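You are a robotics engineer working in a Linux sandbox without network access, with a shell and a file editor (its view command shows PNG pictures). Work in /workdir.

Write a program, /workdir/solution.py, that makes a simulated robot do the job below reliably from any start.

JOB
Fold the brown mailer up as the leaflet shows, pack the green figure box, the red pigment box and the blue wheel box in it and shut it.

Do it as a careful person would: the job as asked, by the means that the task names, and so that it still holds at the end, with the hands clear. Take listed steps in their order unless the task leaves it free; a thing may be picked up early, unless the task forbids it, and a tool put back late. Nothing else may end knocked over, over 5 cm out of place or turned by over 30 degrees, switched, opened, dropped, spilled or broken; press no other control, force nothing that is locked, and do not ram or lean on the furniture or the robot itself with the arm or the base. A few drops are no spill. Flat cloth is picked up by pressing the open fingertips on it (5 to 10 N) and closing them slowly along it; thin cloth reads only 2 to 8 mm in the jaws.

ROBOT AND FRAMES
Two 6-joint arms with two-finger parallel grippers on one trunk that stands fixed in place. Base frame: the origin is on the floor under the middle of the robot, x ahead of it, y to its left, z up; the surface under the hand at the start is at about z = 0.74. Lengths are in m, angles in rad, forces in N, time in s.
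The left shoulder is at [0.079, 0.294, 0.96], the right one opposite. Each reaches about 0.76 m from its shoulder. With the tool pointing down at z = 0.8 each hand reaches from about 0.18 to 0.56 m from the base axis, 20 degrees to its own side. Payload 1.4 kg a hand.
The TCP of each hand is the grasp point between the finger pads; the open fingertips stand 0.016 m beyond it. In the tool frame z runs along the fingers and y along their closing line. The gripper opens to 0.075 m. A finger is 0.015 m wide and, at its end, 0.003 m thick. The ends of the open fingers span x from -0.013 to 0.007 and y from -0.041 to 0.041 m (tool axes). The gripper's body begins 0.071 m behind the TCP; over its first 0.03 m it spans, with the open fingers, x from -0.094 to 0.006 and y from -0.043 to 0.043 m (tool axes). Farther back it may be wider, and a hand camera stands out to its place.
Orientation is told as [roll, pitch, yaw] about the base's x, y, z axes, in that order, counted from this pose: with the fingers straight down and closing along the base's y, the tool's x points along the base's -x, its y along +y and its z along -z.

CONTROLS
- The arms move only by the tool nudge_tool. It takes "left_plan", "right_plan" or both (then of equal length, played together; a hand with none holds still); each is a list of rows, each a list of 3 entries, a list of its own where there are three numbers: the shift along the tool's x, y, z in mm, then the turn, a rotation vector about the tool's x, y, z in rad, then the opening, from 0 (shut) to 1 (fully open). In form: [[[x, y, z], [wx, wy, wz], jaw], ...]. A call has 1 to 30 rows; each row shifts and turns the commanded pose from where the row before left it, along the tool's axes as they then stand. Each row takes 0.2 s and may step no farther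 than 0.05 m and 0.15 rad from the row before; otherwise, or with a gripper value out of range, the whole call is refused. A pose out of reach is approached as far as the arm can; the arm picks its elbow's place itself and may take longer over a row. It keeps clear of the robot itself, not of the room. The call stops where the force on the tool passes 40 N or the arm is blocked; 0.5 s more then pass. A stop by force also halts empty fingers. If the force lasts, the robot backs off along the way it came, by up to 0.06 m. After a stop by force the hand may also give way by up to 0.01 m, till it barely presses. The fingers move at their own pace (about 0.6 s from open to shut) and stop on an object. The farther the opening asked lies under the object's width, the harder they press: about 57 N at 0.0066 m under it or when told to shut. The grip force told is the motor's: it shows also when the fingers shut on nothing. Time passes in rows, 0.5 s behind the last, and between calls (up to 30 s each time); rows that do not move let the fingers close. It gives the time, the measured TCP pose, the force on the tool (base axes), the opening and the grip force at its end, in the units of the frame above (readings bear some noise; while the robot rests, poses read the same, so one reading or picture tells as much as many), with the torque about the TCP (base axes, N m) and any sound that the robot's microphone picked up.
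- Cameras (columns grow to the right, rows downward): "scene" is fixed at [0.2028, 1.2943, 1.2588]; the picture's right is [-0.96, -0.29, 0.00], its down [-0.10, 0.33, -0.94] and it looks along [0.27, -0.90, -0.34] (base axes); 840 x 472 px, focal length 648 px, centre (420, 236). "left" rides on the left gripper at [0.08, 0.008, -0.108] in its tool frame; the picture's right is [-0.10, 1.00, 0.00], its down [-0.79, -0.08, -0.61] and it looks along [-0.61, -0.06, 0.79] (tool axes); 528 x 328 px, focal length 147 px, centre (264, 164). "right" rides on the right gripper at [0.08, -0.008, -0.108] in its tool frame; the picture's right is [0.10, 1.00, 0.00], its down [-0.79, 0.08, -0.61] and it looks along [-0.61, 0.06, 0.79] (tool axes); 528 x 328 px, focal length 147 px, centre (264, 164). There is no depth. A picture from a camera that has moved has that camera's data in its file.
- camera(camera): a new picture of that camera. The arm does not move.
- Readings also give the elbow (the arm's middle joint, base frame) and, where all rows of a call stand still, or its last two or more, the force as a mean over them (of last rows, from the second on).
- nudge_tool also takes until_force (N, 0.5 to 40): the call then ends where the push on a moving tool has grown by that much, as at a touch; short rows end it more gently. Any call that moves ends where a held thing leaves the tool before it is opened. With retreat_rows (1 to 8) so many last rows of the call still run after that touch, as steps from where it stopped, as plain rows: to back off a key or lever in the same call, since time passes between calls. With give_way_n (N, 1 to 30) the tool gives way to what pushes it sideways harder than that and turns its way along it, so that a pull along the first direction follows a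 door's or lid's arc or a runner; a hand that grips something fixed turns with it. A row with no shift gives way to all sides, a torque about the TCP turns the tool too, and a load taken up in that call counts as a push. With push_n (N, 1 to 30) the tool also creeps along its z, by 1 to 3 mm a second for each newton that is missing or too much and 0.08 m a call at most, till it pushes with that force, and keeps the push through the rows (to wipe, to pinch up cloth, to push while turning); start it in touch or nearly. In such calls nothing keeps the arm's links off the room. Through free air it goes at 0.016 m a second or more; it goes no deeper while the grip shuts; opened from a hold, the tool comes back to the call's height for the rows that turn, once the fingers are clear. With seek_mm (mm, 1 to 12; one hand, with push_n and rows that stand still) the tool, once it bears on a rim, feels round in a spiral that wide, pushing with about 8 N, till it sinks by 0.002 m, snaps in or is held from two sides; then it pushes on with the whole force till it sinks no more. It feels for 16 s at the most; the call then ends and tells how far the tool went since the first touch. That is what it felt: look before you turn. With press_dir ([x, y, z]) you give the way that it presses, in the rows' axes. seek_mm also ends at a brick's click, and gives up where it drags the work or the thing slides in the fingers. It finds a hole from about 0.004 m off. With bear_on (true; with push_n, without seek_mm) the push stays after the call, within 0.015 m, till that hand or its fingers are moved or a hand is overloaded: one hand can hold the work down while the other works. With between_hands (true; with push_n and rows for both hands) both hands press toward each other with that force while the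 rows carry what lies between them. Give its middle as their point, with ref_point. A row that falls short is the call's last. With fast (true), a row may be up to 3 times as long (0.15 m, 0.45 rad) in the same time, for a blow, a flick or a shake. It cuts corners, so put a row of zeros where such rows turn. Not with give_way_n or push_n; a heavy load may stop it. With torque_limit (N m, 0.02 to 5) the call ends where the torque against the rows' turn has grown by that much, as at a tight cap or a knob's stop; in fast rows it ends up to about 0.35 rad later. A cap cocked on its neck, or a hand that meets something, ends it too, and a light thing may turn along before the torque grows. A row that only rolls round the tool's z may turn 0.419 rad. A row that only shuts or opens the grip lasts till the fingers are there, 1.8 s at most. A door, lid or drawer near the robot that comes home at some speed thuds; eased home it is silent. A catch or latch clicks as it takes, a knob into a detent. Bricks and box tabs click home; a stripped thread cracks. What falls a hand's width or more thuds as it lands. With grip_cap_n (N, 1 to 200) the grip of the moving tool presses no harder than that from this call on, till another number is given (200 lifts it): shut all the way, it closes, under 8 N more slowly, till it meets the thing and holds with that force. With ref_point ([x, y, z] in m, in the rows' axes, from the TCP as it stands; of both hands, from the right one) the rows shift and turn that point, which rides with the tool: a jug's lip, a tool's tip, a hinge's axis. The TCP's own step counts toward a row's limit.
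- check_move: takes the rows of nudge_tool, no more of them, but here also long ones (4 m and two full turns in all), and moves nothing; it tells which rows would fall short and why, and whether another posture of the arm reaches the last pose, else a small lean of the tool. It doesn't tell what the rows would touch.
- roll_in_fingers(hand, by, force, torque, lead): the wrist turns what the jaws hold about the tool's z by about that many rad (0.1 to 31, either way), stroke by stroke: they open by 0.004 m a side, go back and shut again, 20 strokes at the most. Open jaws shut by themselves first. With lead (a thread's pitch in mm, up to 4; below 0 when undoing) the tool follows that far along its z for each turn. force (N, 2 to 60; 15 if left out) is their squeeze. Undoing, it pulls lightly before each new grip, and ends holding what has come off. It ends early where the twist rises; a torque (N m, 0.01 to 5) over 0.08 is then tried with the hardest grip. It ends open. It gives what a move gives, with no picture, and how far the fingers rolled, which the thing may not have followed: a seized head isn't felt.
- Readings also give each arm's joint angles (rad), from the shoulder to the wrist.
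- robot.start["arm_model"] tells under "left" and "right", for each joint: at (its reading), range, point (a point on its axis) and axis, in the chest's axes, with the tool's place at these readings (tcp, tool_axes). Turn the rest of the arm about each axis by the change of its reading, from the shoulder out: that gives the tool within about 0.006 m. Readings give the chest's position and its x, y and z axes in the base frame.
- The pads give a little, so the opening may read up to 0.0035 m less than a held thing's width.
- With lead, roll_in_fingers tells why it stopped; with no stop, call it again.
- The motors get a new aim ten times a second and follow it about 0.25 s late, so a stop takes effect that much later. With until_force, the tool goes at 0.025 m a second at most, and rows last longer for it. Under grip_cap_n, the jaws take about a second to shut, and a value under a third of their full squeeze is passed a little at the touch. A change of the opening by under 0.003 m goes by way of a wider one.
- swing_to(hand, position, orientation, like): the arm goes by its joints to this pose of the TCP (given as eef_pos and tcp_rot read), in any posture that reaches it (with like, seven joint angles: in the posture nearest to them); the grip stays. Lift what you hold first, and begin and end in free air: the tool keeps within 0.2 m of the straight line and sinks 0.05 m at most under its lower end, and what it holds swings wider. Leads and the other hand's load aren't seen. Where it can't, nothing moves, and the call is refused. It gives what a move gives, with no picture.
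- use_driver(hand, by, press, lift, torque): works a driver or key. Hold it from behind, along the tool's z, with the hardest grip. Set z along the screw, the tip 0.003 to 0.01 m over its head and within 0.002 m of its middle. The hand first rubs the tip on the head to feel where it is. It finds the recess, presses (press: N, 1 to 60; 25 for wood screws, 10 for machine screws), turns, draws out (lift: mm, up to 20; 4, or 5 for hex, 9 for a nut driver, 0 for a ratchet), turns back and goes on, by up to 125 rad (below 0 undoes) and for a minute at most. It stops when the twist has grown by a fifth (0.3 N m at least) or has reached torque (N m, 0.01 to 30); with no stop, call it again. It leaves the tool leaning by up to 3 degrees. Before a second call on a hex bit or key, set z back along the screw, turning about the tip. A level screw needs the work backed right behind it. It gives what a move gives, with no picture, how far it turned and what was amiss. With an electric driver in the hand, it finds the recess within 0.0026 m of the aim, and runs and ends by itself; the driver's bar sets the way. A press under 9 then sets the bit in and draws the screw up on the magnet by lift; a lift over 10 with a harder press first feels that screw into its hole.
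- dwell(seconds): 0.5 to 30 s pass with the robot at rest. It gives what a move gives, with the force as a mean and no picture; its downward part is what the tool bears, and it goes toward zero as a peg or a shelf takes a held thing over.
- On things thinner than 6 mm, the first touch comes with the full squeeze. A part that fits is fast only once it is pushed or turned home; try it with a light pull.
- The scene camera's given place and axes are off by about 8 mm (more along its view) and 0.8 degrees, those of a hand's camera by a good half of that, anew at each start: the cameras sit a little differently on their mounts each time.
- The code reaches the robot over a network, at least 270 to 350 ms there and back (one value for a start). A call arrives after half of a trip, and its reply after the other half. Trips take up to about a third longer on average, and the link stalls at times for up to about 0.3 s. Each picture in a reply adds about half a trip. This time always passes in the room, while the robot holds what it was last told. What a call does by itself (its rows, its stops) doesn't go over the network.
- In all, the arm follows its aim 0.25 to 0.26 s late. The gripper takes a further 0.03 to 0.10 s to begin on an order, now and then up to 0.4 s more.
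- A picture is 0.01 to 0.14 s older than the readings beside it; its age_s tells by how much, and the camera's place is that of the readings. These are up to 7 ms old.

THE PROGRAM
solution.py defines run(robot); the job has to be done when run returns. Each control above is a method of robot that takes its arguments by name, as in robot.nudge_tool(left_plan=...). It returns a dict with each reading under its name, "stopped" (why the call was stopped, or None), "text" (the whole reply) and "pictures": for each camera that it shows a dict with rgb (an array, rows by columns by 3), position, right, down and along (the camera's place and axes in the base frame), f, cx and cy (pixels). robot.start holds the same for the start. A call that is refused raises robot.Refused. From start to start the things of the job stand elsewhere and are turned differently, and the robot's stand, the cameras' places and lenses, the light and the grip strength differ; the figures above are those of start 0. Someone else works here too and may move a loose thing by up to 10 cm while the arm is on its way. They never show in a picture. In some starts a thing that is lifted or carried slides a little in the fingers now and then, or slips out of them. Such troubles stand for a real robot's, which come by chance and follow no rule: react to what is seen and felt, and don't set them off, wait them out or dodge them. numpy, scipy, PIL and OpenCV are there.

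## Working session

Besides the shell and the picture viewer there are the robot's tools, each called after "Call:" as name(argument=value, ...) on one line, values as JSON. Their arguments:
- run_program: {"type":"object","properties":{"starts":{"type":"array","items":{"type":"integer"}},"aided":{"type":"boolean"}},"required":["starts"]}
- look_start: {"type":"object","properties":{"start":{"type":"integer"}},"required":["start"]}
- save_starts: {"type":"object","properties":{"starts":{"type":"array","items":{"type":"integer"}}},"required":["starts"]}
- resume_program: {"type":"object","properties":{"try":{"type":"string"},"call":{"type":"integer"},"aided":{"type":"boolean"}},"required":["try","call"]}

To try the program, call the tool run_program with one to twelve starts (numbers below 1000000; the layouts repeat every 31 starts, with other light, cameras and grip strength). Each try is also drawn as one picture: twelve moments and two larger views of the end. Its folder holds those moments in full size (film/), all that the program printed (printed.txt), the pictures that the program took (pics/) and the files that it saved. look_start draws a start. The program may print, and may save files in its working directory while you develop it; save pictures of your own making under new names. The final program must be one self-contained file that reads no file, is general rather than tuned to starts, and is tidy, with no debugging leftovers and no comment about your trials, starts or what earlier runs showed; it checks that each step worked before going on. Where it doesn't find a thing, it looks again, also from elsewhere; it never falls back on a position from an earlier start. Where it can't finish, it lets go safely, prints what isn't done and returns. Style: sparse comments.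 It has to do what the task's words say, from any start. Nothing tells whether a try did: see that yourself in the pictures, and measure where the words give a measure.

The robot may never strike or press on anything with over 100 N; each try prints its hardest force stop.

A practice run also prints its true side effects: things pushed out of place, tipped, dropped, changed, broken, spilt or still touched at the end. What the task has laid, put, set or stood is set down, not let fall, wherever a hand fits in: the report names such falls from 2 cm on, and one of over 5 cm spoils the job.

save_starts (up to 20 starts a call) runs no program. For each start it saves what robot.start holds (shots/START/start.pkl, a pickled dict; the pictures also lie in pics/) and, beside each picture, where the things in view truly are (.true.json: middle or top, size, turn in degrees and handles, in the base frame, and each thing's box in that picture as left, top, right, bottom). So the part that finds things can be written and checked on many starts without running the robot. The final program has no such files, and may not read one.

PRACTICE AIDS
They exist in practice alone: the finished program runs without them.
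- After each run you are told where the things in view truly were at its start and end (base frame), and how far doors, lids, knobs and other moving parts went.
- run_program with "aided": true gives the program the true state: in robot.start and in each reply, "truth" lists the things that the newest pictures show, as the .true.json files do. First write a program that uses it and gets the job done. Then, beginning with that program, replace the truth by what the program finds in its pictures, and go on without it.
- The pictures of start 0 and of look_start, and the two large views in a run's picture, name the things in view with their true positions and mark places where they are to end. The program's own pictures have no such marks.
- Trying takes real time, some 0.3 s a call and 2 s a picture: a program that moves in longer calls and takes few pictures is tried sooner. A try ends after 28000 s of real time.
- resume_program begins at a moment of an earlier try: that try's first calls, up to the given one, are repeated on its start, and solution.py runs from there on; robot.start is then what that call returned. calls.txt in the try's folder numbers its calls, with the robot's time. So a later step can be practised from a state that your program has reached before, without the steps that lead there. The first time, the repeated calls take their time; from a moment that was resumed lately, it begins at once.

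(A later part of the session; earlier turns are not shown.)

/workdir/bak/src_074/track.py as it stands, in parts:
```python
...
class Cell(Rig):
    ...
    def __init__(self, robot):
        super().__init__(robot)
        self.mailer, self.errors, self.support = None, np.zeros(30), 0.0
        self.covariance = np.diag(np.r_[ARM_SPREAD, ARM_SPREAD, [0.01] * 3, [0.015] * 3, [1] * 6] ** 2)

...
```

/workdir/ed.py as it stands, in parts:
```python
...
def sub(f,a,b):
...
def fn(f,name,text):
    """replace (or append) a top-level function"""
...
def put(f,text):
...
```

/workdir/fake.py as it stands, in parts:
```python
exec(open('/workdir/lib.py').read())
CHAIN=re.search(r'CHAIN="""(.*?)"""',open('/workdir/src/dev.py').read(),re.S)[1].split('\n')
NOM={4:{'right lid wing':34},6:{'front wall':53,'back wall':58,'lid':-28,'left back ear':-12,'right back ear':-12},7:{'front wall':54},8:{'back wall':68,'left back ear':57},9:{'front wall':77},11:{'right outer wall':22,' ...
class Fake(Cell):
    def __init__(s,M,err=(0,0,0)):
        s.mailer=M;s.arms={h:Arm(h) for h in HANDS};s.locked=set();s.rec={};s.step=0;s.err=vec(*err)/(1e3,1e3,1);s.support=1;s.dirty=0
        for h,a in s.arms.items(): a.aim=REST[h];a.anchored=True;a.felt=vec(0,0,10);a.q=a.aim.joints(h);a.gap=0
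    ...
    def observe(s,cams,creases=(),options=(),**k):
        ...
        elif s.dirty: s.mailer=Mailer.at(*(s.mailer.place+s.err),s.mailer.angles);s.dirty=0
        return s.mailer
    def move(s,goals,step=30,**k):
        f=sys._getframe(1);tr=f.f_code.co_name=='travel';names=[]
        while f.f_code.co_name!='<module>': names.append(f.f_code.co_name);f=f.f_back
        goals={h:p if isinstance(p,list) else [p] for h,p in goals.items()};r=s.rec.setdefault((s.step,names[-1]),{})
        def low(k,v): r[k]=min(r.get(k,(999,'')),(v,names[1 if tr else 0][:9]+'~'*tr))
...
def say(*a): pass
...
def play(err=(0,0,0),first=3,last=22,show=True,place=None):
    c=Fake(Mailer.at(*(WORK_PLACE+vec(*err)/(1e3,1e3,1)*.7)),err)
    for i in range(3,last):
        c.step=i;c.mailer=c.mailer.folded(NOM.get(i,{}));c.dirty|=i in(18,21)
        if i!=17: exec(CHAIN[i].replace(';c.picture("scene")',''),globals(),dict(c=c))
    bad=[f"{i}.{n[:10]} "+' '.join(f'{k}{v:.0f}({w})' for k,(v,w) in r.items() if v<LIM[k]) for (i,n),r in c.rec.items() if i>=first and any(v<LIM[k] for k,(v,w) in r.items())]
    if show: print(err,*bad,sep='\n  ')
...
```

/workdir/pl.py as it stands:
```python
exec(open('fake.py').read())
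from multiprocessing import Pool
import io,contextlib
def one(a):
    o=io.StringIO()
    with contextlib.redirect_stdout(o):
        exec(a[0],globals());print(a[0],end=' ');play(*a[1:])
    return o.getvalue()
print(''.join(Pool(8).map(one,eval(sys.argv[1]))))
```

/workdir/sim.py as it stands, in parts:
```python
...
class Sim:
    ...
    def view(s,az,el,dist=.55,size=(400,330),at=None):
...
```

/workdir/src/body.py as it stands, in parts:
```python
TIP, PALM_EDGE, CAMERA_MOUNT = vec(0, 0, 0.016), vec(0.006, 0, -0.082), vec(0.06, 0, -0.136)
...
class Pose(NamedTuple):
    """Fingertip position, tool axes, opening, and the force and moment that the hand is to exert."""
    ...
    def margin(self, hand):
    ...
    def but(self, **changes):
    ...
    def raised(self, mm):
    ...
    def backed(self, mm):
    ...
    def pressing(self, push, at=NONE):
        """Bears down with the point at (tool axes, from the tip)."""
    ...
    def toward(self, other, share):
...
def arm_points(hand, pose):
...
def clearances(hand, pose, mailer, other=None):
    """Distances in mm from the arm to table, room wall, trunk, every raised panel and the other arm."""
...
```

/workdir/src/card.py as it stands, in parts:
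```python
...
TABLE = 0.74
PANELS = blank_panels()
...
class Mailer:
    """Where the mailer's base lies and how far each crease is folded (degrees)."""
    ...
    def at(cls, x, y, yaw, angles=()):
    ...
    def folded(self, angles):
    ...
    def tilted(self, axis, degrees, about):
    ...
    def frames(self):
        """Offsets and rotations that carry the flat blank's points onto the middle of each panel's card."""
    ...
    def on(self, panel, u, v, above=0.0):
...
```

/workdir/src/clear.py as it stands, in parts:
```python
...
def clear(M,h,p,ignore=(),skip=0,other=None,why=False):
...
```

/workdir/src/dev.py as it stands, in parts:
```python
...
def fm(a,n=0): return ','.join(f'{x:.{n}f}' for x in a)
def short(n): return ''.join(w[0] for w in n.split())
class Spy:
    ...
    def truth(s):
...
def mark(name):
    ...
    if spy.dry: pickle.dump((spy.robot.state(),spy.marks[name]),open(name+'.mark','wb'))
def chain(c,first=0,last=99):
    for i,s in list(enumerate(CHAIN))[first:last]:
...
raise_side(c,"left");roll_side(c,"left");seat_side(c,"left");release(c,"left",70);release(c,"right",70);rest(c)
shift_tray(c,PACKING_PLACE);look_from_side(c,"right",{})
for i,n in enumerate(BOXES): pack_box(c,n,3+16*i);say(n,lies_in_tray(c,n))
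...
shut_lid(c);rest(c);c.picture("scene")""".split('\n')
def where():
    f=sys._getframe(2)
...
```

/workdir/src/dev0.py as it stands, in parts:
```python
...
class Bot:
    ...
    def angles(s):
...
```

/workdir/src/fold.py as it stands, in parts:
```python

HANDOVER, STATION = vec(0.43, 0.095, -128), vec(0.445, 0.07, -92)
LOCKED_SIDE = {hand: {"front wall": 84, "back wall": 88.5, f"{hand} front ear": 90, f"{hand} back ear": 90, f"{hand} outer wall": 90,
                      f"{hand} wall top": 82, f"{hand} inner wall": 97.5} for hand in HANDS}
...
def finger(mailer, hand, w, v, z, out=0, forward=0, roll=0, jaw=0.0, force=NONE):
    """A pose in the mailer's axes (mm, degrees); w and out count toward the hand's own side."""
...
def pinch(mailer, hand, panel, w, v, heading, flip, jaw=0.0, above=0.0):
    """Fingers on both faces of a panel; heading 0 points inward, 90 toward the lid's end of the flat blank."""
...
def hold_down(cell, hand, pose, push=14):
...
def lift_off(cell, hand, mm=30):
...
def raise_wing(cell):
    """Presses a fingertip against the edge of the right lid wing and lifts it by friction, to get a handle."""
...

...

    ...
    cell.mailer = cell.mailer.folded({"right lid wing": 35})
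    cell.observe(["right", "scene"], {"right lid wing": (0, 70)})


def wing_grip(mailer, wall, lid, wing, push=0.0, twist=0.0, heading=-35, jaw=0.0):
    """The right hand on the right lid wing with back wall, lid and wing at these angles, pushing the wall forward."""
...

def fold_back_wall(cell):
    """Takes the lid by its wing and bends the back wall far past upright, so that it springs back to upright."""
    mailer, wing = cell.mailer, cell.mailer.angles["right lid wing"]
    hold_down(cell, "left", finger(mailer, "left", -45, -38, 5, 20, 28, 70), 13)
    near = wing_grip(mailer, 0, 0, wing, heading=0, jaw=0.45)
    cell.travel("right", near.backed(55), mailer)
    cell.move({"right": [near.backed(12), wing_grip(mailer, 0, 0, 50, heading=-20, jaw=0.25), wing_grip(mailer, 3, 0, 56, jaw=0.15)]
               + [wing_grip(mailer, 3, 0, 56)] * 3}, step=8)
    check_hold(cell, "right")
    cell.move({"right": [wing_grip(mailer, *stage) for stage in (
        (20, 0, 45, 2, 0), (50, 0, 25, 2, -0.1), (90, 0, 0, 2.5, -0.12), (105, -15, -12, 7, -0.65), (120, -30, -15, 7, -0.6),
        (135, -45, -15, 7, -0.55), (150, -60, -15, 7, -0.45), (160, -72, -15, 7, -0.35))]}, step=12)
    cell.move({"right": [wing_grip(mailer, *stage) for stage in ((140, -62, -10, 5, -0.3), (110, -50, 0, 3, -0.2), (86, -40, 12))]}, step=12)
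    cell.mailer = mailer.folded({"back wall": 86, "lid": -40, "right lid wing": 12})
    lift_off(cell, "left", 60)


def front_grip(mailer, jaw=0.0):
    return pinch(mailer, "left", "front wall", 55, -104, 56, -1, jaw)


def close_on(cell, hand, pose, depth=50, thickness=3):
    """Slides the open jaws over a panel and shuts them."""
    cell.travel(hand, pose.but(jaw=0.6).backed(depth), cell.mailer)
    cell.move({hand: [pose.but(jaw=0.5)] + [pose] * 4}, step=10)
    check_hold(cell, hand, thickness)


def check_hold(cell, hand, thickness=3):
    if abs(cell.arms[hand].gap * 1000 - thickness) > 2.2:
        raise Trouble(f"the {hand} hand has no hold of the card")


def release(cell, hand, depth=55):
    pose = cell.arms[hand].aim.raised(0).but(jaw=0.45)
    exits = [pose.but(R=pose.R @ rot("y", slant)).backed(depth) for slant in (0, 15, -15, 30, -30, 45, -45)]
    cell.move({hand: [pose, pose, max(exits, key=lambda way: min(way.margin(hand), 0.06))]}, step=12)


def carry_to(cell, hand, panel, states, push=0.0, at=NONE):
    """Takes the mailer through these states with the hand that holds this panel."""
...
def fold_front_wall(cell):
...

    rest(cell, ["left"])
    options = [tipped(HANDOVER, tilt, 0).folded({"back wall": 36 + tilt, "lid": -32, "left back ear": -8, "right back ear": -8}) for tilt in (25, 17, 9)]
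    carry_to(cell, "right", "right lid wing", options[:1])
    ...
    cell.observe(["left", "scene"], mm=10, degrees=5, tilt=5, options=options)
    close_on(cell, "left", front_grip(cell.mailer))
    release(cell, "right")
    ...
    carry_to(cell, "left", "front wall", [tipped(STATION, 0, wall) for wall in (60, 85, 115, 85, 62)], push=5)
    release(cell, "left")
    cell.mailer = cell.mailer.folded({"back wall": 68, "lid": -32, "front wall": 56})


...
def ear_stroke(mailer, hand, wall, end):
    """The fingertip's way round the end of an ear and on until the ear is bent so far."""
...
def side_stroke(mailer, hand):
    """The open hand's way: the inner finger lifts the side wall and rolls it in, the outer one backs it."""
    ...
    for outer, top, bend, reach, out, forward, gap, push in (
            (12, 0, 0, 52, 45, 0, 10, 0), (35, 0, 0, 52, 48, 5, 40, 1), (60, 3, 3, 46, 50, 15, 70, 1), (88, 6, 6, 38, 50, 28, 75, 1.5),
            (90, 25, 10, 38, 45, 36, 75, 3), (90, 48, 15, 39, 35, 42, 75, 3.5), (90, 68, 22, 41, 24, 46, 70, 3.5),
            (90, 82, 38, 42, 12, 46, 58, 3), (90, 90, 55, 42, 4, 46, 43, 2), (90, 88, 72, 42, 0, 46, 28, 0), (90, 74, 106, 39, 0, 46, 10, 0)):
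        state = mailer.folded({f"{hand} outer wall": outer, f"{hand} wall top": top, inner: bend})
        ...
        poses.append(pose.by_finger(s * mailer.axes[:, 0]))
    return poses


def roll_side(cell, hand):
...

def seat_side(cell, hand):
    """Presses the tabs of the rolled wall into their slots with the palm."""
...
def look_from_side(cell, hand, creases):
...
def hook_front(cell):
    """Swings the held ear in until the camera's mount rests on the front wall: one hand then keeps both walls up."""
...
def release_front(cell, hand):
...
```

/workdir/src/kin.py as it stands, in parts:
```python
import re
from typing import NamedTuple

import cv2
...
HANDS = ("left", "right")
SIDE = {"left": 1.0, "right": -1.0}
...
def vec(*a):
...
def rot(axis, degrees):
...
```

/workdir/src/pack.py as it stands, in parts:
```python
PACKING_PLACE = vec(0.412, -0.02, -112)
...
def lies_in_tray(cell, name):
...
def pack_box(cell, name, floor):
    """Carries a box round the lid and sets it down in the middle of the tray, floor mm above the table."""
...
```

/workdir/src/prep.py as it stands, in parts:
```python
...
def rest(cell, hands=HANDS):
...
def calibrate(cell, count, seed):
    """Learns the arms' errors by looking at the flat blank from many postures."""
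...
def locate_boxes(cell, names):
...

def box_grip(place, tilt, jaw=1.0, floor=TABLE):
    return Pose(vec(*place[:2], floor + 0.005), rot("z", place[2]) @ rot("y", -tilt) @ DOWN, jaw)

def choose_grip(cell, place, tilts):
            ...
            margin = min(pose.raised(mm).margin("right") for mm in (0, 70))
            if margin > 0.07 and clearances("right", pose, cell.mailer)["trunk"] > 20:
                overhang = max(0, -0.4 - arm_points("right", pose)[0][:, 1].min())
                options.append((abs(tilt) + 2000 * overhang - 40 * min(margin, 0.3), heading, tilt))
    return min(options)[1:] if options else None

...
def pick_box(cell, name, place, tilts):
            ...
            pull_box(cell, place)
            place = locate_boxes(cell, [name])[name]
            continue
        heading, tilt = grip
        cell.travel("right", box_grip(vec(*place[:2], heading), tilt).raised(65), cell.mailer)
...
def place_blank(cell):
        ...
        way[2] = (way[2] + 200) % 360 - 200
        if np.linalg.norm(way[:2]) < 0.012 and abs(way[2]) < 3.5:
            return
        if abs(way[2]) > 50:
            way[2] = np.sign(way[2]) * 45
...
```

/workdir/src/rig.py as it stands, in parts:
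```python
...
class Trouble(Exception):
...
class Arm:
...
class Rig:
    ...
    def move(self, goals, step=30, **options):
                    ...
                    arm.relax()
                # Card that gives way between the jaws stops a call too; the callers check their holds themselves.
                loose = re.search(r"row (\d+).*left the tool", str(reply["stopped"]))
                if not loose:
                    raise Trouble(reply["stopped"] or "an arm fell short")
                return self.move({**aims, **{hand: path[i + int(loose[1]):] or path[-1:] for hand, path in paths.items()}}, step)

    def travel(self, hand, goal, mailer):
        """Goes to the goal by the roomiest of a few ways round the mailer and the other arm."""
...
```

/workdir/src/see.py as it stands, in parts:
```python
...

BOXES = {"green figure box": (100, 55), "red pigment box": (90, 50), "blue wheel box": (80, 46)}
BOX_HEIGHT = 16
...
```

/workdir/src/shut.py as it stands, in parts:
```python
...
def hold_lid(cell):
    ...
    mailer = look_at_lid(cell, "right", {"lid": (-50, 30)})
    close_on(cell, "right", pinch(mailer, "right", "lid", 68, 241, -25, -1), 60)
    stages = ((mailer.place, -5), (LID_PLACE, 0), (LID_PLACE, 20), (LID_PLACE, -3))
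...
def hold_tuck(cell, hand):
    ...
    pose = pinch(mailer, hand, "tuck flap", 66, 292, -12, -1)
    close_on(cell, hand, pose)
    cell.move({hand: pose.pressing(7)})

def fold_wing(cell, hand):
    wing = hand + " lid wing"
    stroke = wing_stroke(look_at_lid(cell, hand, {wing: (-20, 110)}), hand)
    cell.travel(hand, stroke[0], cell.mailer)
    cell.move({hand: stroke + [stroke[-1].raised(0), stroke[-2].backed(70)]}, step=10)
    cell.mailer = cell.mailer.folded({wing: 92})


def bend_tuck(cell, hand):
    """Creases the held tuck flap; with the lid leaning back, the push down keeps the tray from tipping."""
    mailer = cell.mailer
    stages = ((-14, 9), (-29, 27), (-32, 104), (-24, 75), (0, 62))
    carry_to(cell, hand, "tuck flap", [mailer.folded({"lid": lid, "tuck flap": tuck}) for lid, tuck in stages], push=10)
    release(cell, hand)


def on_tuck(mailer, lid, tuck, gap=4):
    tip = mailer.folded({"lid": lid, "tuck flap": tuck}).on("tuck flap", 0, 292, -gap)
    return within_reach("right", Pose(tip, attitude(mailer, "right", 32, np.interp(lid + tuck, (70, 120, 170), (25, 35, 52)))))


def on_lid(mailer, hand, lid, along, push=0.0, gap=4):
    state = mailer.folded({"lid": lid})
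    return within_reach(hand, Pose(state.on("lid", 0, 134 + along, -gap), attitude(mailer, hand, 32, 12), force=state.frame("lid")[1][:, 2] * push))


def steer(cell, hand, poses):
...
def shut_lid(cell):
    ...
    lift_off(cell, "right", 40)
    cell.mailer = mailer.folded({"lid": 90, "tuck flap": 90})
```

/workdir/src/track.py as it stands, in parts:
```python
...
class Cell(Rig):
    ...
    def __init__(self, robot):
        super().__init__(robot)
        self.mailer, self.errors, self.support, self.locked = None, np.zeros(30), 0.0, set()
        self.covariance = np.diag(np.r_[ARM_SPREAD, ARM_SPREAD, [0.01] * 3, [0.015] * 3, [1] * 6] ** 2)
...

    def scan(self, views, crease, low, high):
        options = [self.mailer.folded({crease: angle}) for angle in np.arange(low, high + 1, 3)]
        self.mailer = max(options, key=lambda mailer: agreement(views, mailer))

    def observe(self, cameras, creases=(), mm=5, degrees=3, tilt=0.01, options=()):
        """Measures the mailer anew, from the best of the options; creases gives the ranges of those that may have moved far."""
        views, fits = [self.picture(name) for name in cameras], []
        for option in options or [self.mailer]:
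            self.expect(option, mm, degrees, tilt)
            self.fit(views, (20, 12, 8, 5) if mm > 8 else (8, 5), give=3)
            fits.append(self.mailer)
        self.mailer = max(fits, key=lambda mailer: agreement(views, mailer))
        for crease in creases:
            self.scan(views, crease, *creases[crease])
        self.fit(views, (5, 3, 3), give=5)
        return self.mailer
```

```bash
cd /workdir && cp -r src bak/src_083 && python - <<'EOF'
from ed import *
# ---- see
put('src/see.py','''def box_colour(name, colour, strength=1.0):
    r, g, b = np.moveaxis(colour, -1, 0) / strength
    tests = {"green": (g - r > 0.14) & (g - b > 0.09), "red": r - g > 0.22 + 1.7 * np.abs(g - b),
             "blue": (b - r > 0.25) & (b - g > 0.15)}
    return tests[name.split()[0]] & (colour.max(-1) > -1.5)


def find_box(view, name, strength=1.0):
    """A box's place (x, y, yaw) if the view shows the whole of it lying on the table, else None."""
    size, cell, corner = vec(*BOXES[name]), 0.0015, vec(0.12, -0.52)
    grid = np.stack(np.meshgrid(np.arange(500), np.arange(600)), -1) * cell + corner
    pixels = view.project(np.dstack([grid, np.full(grid.shape[:2], TABLE + BOX_HEIGHT / 1000)]))
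    coloured = view.sample(np.float32(box_colour(name, view.log, strength) & (view.hidden == 0)), pixels) > 0.5
    coloured = cv2.morphologyEx(np.uint8(coloured), cv2.MORPH_CLOSE, cv2.getStructuringElement(cv2.MORPH_ELLIPSE, (15, 15)))
    found = []
    for contour in cv2.findContours(coloured, cv2.RETR_EXTERNAL, cv2.CHAIN_APPROX_SIMPLE)[0]:
        if cv2.contourArea(contour) * (cell * 1000) ** 2 > 0.4 * size.prod():
            top = cv2.convexHull(contour)[:, 0] * cell + corner
            bottom = view.p[:2] + (top - view.p[:2]) * (view.p[2] - TABLE) / (view.p[2] - TABLE - BOX_HEIGHT / 1000)
            area, both = cv2.intersectConvexConvex(np.float32(top * 1000), np.float32(bottom * 1000))
            if area > 0:
                centre, sides, yaw = cv2.minAreaRect(both)
                misfit = np.abs(sorted(sides, reverse=True) - size + 3).max()
                found.append((misfit, centre[0] / 1000, centre[1] / 1000, yaw - 90 * (sides[0] < sides[1])))
    if found and min(found)[0] < 17:
        return vec(*min(found)[1:])
    # Glare can wash the colour out.
    return find_box(view, name, strength * 0.67) if strength > 0.5 else None''')
sub('src/see.py','''BOXES = {"green''','''def find_mailer(views, mailer):
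    """The rough place of the partly folded mailer, in the neighbourhood of where it was."""
    points = (carry(mailer.frames(), EDGE_PANEL, EDGE_POINT - 0.005 * EDGE_NORMAL) - mailer.origin) @ mailer.axes
    shifts = np.stack(np.meshgrid(*[np.arange(-0.13, 0.131, 0.01)] * 2, [0]), -1).reshape(-1, 1, 3)
    cards = [np.float32(cv2.blur(cardness(view.log), (5, 5)) * (1 - view.hidden) + 0.7 * view.hidden) for view in views]
    found = []
    for yaw in mailer.place[2] + np.arange(-45, 46, 5):
        moved = vec(*mailer.origin[:2], TABLE) + shifts + points[::2] @ rot("z", yaw).T
        scores = sum(view.sample(card, view.project(moved), 0.7).sum(1) for view, card in zip(views, cards))
        found.append((scores.max(), *(mailer.origin + shifts[scores.argmax(), 0])[:2], yaw))
    return Mailer.at(*max(found)[1:], mailer.angles)


BOXES = {"green''')
# ---- track
sub('src/track.py','self.mailer, self.errors, self.support, self.locked = None, np.zeros(30), 0.0, set()','self.mailer, self.errors, self.support = None, np.zeros(30), 0.0\n        self.locked, self.holds, self.packed = set(), {}, []')
s=open('src/track.py').read();s=s[:s.index('    def scan(')]+'''    def scan(self, views, crease, low, high):
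        options = [self.mailer.folded({crease: angle}) for angle in np.arange(low, high + 1, 3)]
        self.mailer = max(options, key=lambda mailer: agreement(views, mailer) - 0.01 * abs(mailer.angles[crease] - self.mailer.angles[crease]))

    def observe(self, cameras, creases=(), mm=5, degrees=3, tilt=0.01, options=()):
        """Measures the mailer anew, from the best of the options; creases gives the ranges of those that may have moved far."""
        views, expected = [self.picture(name) for name in cameras], self.mailer

        def refine(guess, spread):
            self.expect(guess, spread, degrees, tilt)
            self.fit(views, (20, 12, 8, 5) if spread > 8 else (8, 5), give=3)
            for crease in list(creases) * min(len(creases), 2):
                self.scan(views, crease, *creases[crease])
            support = self.fit(views, (5, 3, 3), give=5)
            return agreement(views, self.mailer), support, self.mailer

        fits = [refine(option, mm) for option in options or [expected]]
        if max(support for _, support, _ in fits) < 0.62:
            fits += [refine(Mailer.at(*expected.place, self.mailer.angles), 3), refine(find_mailer(views, self.mailer), 10)]
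        _, self.support, self.mailer = max(fits, key=lambda fit: fit[0])
        if self.support < 0.45:
            self.mailer = expected
            raise Trouble("the mailer does not look as expected")
        return self.mailer
'''
open('src/track.py','w').write(s)
# ---- rig
s=open('src/rig.py').read();i=s.index('                # Card that gives way');j=s.index('    def travel')
s=s[:i]+'''                # Card that gives way between the jaws stops a call too; the callers check their holds themselves.
                loose = re.search(r"row (\\d+).*left the tool", str(reply["stopped"]))
                if loose:
                    return self.move({**aims, **{hand: path[i + int(loose[1]):] or path[-1:] for hand, path in paths.items()}}, step)
                raise Trouble(reply["stopped"] or "an arm fell short")

'''+s[j:]
open('src/rig.py','w').write(s)
# ---- prep
sub('src/prep.py','''def box_grip(place, tilt, jaw=1.0, floor=TABLE):
    return Pose(vec(*place[:2], floor + 0.005)''','''def box_grip(place, tilt, jaw=1.0):
    return Pose(vec(*place[:2], TABLE + 0.005)''')
sub('src/prep.py','''            if margin > 0.07 and clearances("right", pose, cell.mailer)["trunk"] > 20:
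                overhang = max(0, -0.4 - arm_points("right", pose)[0][:, 1].min())
                options.append((abs(tilt) + 2000 * overhang - 40 * min(margin, 0.3), heading, tilt))
''','''            room = clearances("right", pose, cell.mailer)
            if margin > 0.07 and room["trunk"] > 20:
                squeeze = max(0, *(-gap if name == "room" else 4 * (8 - gap) for name, gap in room.items() if name != "table"))
                options.append((abs(tilt) + 2 * squeeze - 40 * min(margin, 0.3), heading, tilt))
''')
sub('src/prep.py','''            place = locate_boxes(cell, [name])[name]
            continue
        near[2] =''','''            near = locate_boxes(cell, [name])[name]
            cell.travel("right", box_grip(vec(*place[:2], heading), tilt).raised(65), cell.mailer)
        near[2] =''')
sub('src/prep.py','''abs(way[2]) < 3.5:
            return
''','''abs(way[2]) < 3.5:
            return calibrate(cell, 9, 2)
''')
# ---- fold
f='src/fold.py'
sub(f,'HANDOVER, STATION = vec(0.43, 0.095, -128), vec(0.445, 0.07, -92)','HANDOVER, STATION, LEFT_STATION = vec(0.43, 0.095, -128), vec(0.445, 0.07, -90), vec(0.44, 0.01, -90)')
sub(f,'''    cell.observe(["right", "scene"], {"right lid wing": (0, 70)})
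''','''    if cell.observe(["right", "scene"], {"right lid wing": (0, 70)}).angles["right lid wing"] < 22:
        raise Trouble("the lid wing did not come up")
''')
put(f,'''def fold_back_wall(cell):
    """Takes the lid by its wing and bends the back wall far past upright, so that it springs back to upright."""
    if cell.mailer.angles["back wall"] < 15 and cell.mailer.angles["right lid wing"] < 22:
        raise_wing(cell)
    mailer = cell.mailer
    hold_down(cell, "left", finger(mailer, "left", -45, -38, 5, 20, 28, 70), 13)
    hold_wing(cell)
    stages = ((20, 0, 45, 2, 0), (50, 0, 25, 2, -0.1), (90, 0, 0, 2.5, -0.12), (105, -15, -12, 7, -0.65), (120, -30, -15, 7, -0.6),
              (135, -45, -15, 7, -0.55), (150, -60, -15, 7, -0.45), (157, -69, -15, 7, -0.35))
    cell.move({"right": [wing_grip(mailer, *stage) for stage in stages if stage[0] > mailer.angles["back wall"]]}, step=12)
    cell.mailer = mailer.folded({"back wall": 86, "lid": -40, "right lid wing": 12})
    cell.move({"right": [wing_grip(mailer, *stage) for stage in ((140, -62, -10, 5, -0.3), (110, -50, 0, 3, -0.2), (86, -40, 12))]}, step=12)
    check_hold(cell, "right")
    lift_off(cell, "left", 60)


def close_on(cell, hand, panel, pose, depth=50):
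    """Slides the open jaws over a panel and shuts them."""
    cell.travel(hand, pose.but(jaw=0.6).backed(depth), cell.mailer)
    cell.holds[hand] = panel
    cell.move({hand: [pose.but(jaw=0.5)] + [pose] * 4}, step=10)
    check_hold(cell, hand)


def check_hold(cell, hand):
    thickness = 9 if cell.holds[hand] in cell.locked else 3
    if abs(cell.arms[hand].gap * 1000 - thickness) > 2.2:
        raise Trouble(f"the {hand} hand has no hold of the {cell.holds[hand]}")


def release(cell, hand, depth=55, jaw=0.45):
    pose = cell.arms[hand].aim.raised(0).but(jaw=jaw)
    exits = [pose.but(R=pose.R @ rot("y", slant)).backed(depth) for slant in (0, 15, -15, 30, -30, 45, -45)]
    cell.move({hand: [pose, pose, max(exits + [pose], key=lambda way: min(way.margin(hand), 0.06))]}, step=12)
    cell.holds.pop(hand, None)


def hold_front(cell, hand, panel="front wall"):
    """Takes the front wall, or its folded ear, and stands the wall upright."""
    if cell.holds.get(hand) == panel:
        return
    spot, span = ((65, -104, 62, 1), (30, 88)) if panel == "front wall" else ((126, -106, 90, -1), (62, 86))
    cell.travel(hand, pinch(cell.mailer, hand, panel, *spot, 0.5).backed(70), cell.mailer)
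    mailer = cell.observe([hand, "scene"], {"front wall": span})
    place = mailer.place if cell.holds else STATION
    close_on(cell, hand, panel, pinch(mailer, hand, panel, *spot))
    upright = Mailer.at(*place, mailer.angles).folded({"front wall": 87})
    if np.abs((place - mailer.place) / (0.012, 0.015, 3)).max() > 1:
        carry_to(cell, hand, panel, [Mailer.at(*place, mailer.angles)], push=1)
    carry_to(cell, hand, panel, [upright], push=6)


def fold_ear(cell, hand, wall, end=167, enough=85):
    ear = f"{hand} {wall} ear"
    mailer = look_from_side(cell, hand, {ear: (-50, 120)})
    for shortfall in (0, 3, 6):
        stroke = ear_stroke(mailer, hand, wall, end)
        cell.travel(hand, stroke[0].raised(25), mailer)
        cell.move({hand: stroke + [stroke[-1].raised(0), stroke[-2].backed(55)]}, step=10)
        check_hold(cell, OTHER[hand])
        cell.mailer = mailer.folded({ear: 0.6 * end - 10})
        mailer = look_from_side(cell, hand, {ear: (-20, 110)})
        if mailer.angles[ear] > enough - shortfall:
            return
    raise Trouble(f"the {ear} does not stay folded")


def roll_side(cell, hand):
    mailer = look_from_side(cell, hand, {f"{hand} outer wall": (10, 60)})
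    stroke = side_stroke(mailer, hand)
    cell.travel(hand, stroke[0], mailer)
    cell.mailer = mailer.folded({f"{hand} {panel}": 45 for panel in ("outer wall", "wall top", "inner wall")})
    cell.clicks = 0
    cell.move({hand: stroke + stroke[-1:]}, step=7)
    for push in (18, 23, 27):
        seat_tabs(cell, hand, push)
        if cell.clicks:
            cell.mailer = mailer.folded(LOCKED_SIDE[hand])
            cell.locked |= set(LOCKED_SIDE[hand])
            return release(cell, hand, 70)
        cell.move({hand: [stroke[i] for i in (-2, -3, -2, -1, -1)]}, step=7)
    raise Trouble(f"the {hand} wall's tabs did not click home")


def hold_back(cell):
    """Draws the back wall upright by its half-folded left ear."""
    ear = "left back ear"
    hold_front(cell, "right")
    if cell.mailer.angles[ear] < 40:
        fold_ear(cell, "left", "back", 120, 40)
    mailer = look_from_side(cell, "left", {"back wall": (45, 95), ear: (20, 120)})
    close_on(cell, "left", ear, pinch(mailer, "left", ear, 114, 84, -35, -1), 70)
    carry_to(cell, "left", ear, [mailer.folded({"back wall": wall, ear: angle}) for wall, angle in ((63, 70), (63, 88), (76, 97), (84, 100))])
    carry_to(cell, "left", ear, [mailer.folded({"back wall": 87, ear: 100})], 14, 0.5 * CAMERA_MOUNT)
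    release(cell, "right")
    cell.mailer = cell.mailer.folded({"front wall": 77})


def raise_side(cell, hand):
    """The other hand tips the mailer so that this one gets a finger under the side wall and bends it up."""
    holder, s, wall = OTHER[hand], SIDE[hand], hand + " outer wall"
    for tilt in (15, 20, 24, None):
        mailer = look_from_side(cell, hand, {wall: (0, 60)})
        if mailer.on(hand + " inner wall", -s * 253, 0)[2] > TABLE + 0.042:
            return
        if tilt is None:
            raise Trouble(f"the {wall} did not come up")
        stroke, holding = side_stroke(mailer, hand), cell.arms[holder].aim
        cell.travel(hand, stroke[0], mailer)
        carry_to(cell, holder, "base", [mailer.tilted("y", tilt * s, (103 * s, 0, 0))], 8, 0.4 * CAMERA_MOUNT)
        cell.move({hand: [stroke[1], stroke[1].toward(stroke[2], 0.7)]}, step=10)
        cell.move({holder: holding}, step=10)
        cell.mailer = mailer.folded({wall: 27})
        cell.move({hand: [stroke[2], stroke[3], stroke[3].toward(stroke[4], 0.5), stroke[3], stroke[2], stroke[1], stroke[0]]}, step=14)
        check_hold(cell, holder)


def build_right_side(cell):
    if cell.mailer.angles["right front ear"] < 86:
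        hold_front(cell, "left")
        fold_ear(cell, "right", "front")
        release_front(cell, "left")
    hold_back(cell)
    if cell.mailer.angles["right back ear"] < 86:
        fold_ear(cell, "right", "back")
    raise_side(cell, "right")
    hook_front(cell)
    roll_side(cell, "right")


def build_left_side(cell):
    if "left" in cell.holds:
        rest(cell, ["right"])
        release(cell, "left", 80)
        rest(cell, ["left"])
        cell.mailer = cell.mailer.folded({"left back ear": 75})
    hold_side(cell, "right", LEFT_STATION)
    for wall in ("front", "back"):
        if cell.mailer.angles[f"left {wall} ear"] < 88:
            fold_ear(cell, "left", wall)
    raise_side(cell, "left")
    roll_side(cell, "left")


def hold_side(cell, hand, place):
    """Grips a finished side wall, slides the mailer to this place and holds it down."""
    mailer = look_from_side(cell, hand, {})
    close_on(cell, hand, hand + " outer wall", finger(mailer, hand, 100, 0, 42, 0, 30), 60)
    carry_to(cell, hand, "base", [Mailer.at(*stop, mailer.angles) for stop in np.linspace(mailer.place, place, 3)], push=2)
    cell.move({hand: cell.arms[hand].aim.pressing(10)})''')
fn(f,'seat_side','''def seat_tabs(cell, hand, push):
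    """Presses the tabs of the rolled wall into their slots with the palm."""
    pose = cell.arms[hand].aim.raised(-6)
    cell.move({hand: [pose.pressing(force, PALM_EDGE) for force in (6, push, push)]}, step=4)
    cell.move({hand: [pose.pressing(push, PALM_EDGE).but(jaw=0.2)] * 3})''')
sub(f,'def fold_back_wall(cell):','''def hold_wing(cell):
    mailer, panel = cell.mailer, "right lid wing"
    wall, lid, wing = (mailer.angles[name] for name in ("back wall", "lid", panel))
    if wall > 15:
        return close_on(cell, "right", panel, wing_grip(mailer, wall, lid, wing))
    near = wing_grip(mailer, 0, 0, wing, heading=0, jaw=0.45)
    cell.travel("right", near.backed(55), mailer)
    cell.holds["right"] = panel
    cell.move({"right": [near.backed(12), wing_grip(mailer, 0, 0, 50, heading=-20, jaw=0.25), wing_grip(mailer, 3, 0, 56, jaw=0.15)]
               + [wing_grip(mailer, 3, 0, 56)] * 3}, step=8)
    check_hold(cell, "right")


def fold_back_wall(cell):''')
sub(f,'''    rest(cell, ["left"])
    options = [''','''    if cell.mailer.angles["front wall"] > 40:
        return
    rest(cell, ["left"])
    if not cell.holds:
        hold_wing(cell)
    options = [''')
sub(f,'close_on(cell, "left", front_grip','close_on(cell, "left", "front wall", front_grip')
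sub(f,'''push=5)
    release(cell, "left")
    cell.mailer = cell.mailer.folded({"back wall": 68, "lid": -32, "front wall": 56})''','''push=5)
    cell.mailer = cell.mailer.folded({"back wall": 60, "lid": -30, "front wall": 55})
    check_hold(cell, "left")
    release(cell, "left")
    if cell.observe(["left", "scene"], {"front wall": (0, 80)}, mm=10, degrees=5).angles["front wall"] < 40:
        raise Trouble("the front wall did not stay up")''')
sub(f,'(12, 0, 0, 52, 45, 0, 10, 0), (35, 0, 0, 52, 48, 5, 40, 1)','(5, 0, 0, 52, 49, 0, 3, 0), (35, 0, 0, 52, 49, 5, 40, 1)')
sub(f,'(90, 90, 55, 42, 4, 46, 43, 2), (90, 88, 72, 42, 0, 46, 28, 0), (90, 74, 106, 39, 0, 46, 10, 0)','(90, 90, 55, 42, 6, 46, 43, 2), (90, 88, 72, 42, 4, 46, 28, 0), (90, 74, 106, 39, 2, 46, 10, 0)')
sub(f,'''    return poses

''','''    return [poses[0].but(tip=poses[0].tip + mailer.axes @ (-0.04 * s, 0, 0.018))] + poses

''')
# ---- pack
f='src/pack.py';fn(f,'shift_tray','')
put(f,'''def pack_boxes(cell):
    if "right" in cell.holds:
        release(cell, "right", 70)
    rest(cell)
    hold_side(cell, "left", PACKING_PLACE)
    release(cell, "left", 70)
    rest(cell, ["left"])
    look_from_side(cell, "right", {})
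    for name in BOXES:
        for _ in range(3):
            if name not in cell.packed and not lies_in_tray(cell, name):
                pack_box(cell, name, 3 + BOX_HEIGHT * len(cell.packed))
            elif name not in cell.packed:
                cell.packed.append(name)
        if name not in cell.packed:
            raise Trouble(f"the {name} is not in the tray")''')
# ---- shut
f='src/shut.py'
sub(f,'close_on(cell, "right", pinch','close_on(cell, "right", "lid", pinch');sub(f,'close_on(cell, hand, pose)','close_on(cell, hand, "tuck flap", pose)')
put(f,'''def fold_wing(cell, hand):
    wing = hand + " lid wing"
    mailer = look_at_lid(cell, hand, {wing: (-20, 110)})
    for enough in (85, 83, 80):
        stroke = wing_stroke(mailer, hand)
        cell.travel(hand, stroke[0], mailer)
        cell.move({hand: stroke + [stroke[-1].raised(0), stroke[-2].backed(70)]}, step=10)
        check_hold(cell, OTHER[hand])
        cell.mailer = mailer.folded({wing: 90})
        mailer = look_at_lid(cell, hand, {wing: (0, 100)})
        if mailer.angles[wing] > enough:
            return
    raise Trouble(f"the {wing} does not stay folded")


def fold_lid_flaps(cell):
    hold_lid(cell)
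    if cell.mailer.angles["left lid wing"] < 85:
        fold_wing(cell, "left")
    hold_tuck(cell, "left")
    release(cell, "right")
    if cell.mailer.angles["right lid wing"] < 85:
        fold_wing(cell, "right")
    rest(cell, ["right"])
    bend_tuck(cell, "left")
    rest(cell, ["left"])''')
sub(f,'''    cell.mailer = mailer.folded({"lid": 90, "tuck flap": 90})
''','''    cell.mailer = mailer.folded({"lid": 90, "tuck flap": 90})
    rest(cell, ["left"])
    if look_at_lid(cell, "right", {"lid": (20, 95)}).angles["lid"] < 83:
        raise Trouble("the lid did not stay shut")
    rest(cell)
''')
open('src/steps.py','w').write('''

STEPS = (("find the mailer", survey), ("move the boxes aside", clear_boxes), ("slide the mailer into reach", place_blank),
         ("fold the back wall up", fold_back_wall), ("fold the front wall up", fold_front_wall),
         ("fold and lock the right side", build_right_side), ("fold and lock the left side", build_left_side),
         ("pack the boxes", pack_boxes), ("fold the lid's wings and tuck flap", fold_lid_flaps), ("shut the lid", shut_lid))
CREASE_SPANS = {"back wall": (0, 95), "front wall": (0, 88), "lid": (-55, 92), "tuck flap": (-15, 100), "outer wall": (0, 90),
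                "inner wall": (0, 100), "wall top": (0, 90), "front ear": (-30, 110), "back ear": (-30, 110), "lid wing": (0, 100)}
ATTEMPTS = 4


def let_go(cell):
    """Frees both hands, a holding one last, and brings them to rest."""
    for hand in sorted(HANDS, key=lambda hand: hand in cell.holds):
        arm = cell.arms[hand]
        for action in (lambda: release(cell, hand, 60, min(1.0, arm.pose.jaw + 0.4) if arm.gap > 0.001 else 0.0), lambda: rest(cell, [hand])):
            with suppress(Trouble, cell.robot.Refused):
                action()
    cell.holds.clear()


def take_stock(cell):
    """Measures the mailer's place and every crease that can still move."""
    rest(cell)
    cell.mailer = Mailer.at(*cell.mailer.place, cell.mailer.angles)
    spans = {name: span for name in PANELS for kind, span in CREASE_SPANS.items() if name.endswith(kind) and name not in cell.locked}
    cell.observe(["scene", "left", "right"], {name: span for name, span in spans.items() if name in CREASE_SPANS}, mm=15, degrees=8)
    for hand in HANDS:
        look_at_lid(cell, hand, {name: span for name, span in spans.items() if name.startswith(hand)})
        rest(cell, [hand])


def attempt(cell, step):
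    for count in range(ATTEMPTS):
        try:
            if count and step not in (survey, clear_boxes, place_blank):
                take_stock(cell)
            step(cell)
            return True
        except (Trouble, cell.robot.Refused) as trouble:
            report(trouble)
            let_go(cell)
    return False


def report(trouble):
    print("Trouble:", trouble)


def run(robot):
    cell = Cell(robot)
    for number, (_, step) in enumerate(STEPS):
        if not attempt(cell, step):
            print("Not done: " + "; ".join(task for task, _ in STEPS[number:]))
            return
    print("The mailer is folded, packed and shut.")
''')
sub('src/kin.py','import re\n','import re\nfrom contextlib import suppress\n')
open('parts','w').write('kin card body see rig track prep fold pack shut steps\n')
s=open('src/dev.py').read();i=s.index('def chain(');j=s.index('def where')
s=s[:i]+'''def digest(tag):
    T=spy.truth() or spy.cell.mailer
    if T: now={short(n):a for n,a in T.angles.items()};say('##',tag,fm(T.place*[1e3,1e3,1]),*[f'{k}:{a:.0f}' for k,a in now.items() if abs(a-spy.seen_angles.get(k,0))>3]);spy.seen_angles=now
def chain(c,first=0,last=99,tries=4):
    globals()['ATTEMPTS']=tries
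    for i,(_,s) in list(enumerate(STEPS))[first:last]:
        ok=attempt(c,s);digest(i)
        if not ok: return say('## FAILED')
        mark(str(i+1))
def report(e):
    say('TROUBLE',spy.n,str(e)[:90],*[f.name for f in traceback.extract_tb(e.__traceback__) if f.name not in('move','wrapped')][2:]);digest('t')
def marked(name):
    f=globals()[name]
    def wrapped(c,*a,**k):
        tag=name+''.join(x[0] for x in a if isinstance(x,str))
        while tag in spy.marks: tag+='+'
        mark(tag);return f(c,*a,**k)
    globals()[name]=wrapped
for _n in 'hold_back fold_ear raise_side hook_front roll_side take_stock hold_tuck bend_tuck'.split(): marked(_n)
Spy.seen_angles={}
'''+s[j:]
open('src/dev.py','w').write(s)
# fake
s=open('fake.py').read();i=s.index('CHAIN=');j=s.index('class Fake');s=s[:i]+s[j:]
i=s.index('    for i in range(3,last):');j=s.index('    bad=')
s=s[:i]+'''    for i in range(3,last):
        c.step=i;c.dirty|=i>5
        STEPS[i][1](c)
'''+s[j:]
s=s.replace("last=22","last=10").replace("!='<module>'","!='play'").replace("names[-1]),{}","names[max(-2,-len(names))]),{}").replace("def say","def lies_in_tray(*a): return True\ndef say").replace("        return s.mailer\n","        s.mailer=s.mailer.folded({k:np.clip(s.mailer.angles[k],*creases[k]) for k in creases});return s.mailer\n")
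open('fake.py','w').write(s)
EOF
export OMP_NUM_THREADS=1; time python pl.py "[('',e) for e in ((0,0,0),(12,15,-3),(12,-15,3),(-12,15,3))]"
```

```text
multiprocessing.pool.RemoteTraceback: 
"""
Traceback (most recent call last):
  File "/workdir/pl.py", line 7, in one
    exec(a[0],globals());print(a[0],end=' ');play(*a[1:])
                                             ~~~~^^^^^^^^
  File "<string>", line 34, in play
  File "/workdir/src/fold.py", line 91, in fold_back_wall
    hold_wing(cell)
    ~~~~~~~~~^^^^^^
  File "/workdir/src/fold.py", line 79, in hold_wing
    cell.holds["right"] = panel
    ^^^^^^^^^^
AttributeError: 'Fake' object has no attribute 'holds'
"""

The above exception was the direct cause of the following exception:

Traceback (most recent call last):
  File "/workdir/pl.py", line 9, in <module>
    print(''.join(Pool(8).map(one,eval(sys.argv[1]))))
                  ~~~~~~~~~~~^^^^^^^^^^^^^^^^^^^^^^^
AttributeError: 'Fake' object has no attribute 'holds'

real	0m2.354s
user	0m3.165s
sys	0m0.436s
```

```bash
cd /workdir && sed -i 's/s.locked=set();/s.locked=set();s.holds={};s.packed=[];/' fake.py && sed -i '1i import os;os.environ["OMP_NUM_THREADS"]="1"' pl.py && sed -i 's/Pool(8)/Pool(2)/' pl.py && python pl.py "[('',e) for e in ((0,0,0),(12,15,-3),(12,-15,3),(-12,15,3))]" 2>&1 | tail -50
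```

```text
 (0, 0, 0)
  5.hold_back m6(fold_ear~)
  5.hook_front arm-11(carry_to)
  5.roll_side arm-5(release)
  6.rest card4(rest~)
  7.rest card3(rest~)
  9.lift_off arm5(lift_off)
 (12, 15, -3)
  5.hold_back m6(fold_ear~)
  5.hook_front arm-11(carry_to)
  5.roll_side arm-5(release)
  6.rest card4(rest~)
  7.rest card3(rest~)
  9.lift_off arm5(lift_off)
 (12, -15, 3)
  5.hold_back m6(fold_ear~)
  5.hook_front arm-11(carry_to)
  5.roll_side arm-5(release)
  6.rest card4(rest~)
  7.rest card3(rest~)
  9.lift_off arm5(lift_off)
 (-12, 15, 3)
  5.hold_back m6(fold_ear~)
  5.hook_front arm-11(carry_to)
  5.roll_side arm-5(release)
  6.rest card4(rest~)
  7.rest card3(rest~)
  9.shut_lid trunk18(shut_lid)
  9.lift_off arm5(lift_off)
```

```bash
cd /workdir && ./x 'chain(c,tries=3)'
```

```text
(no output)
```

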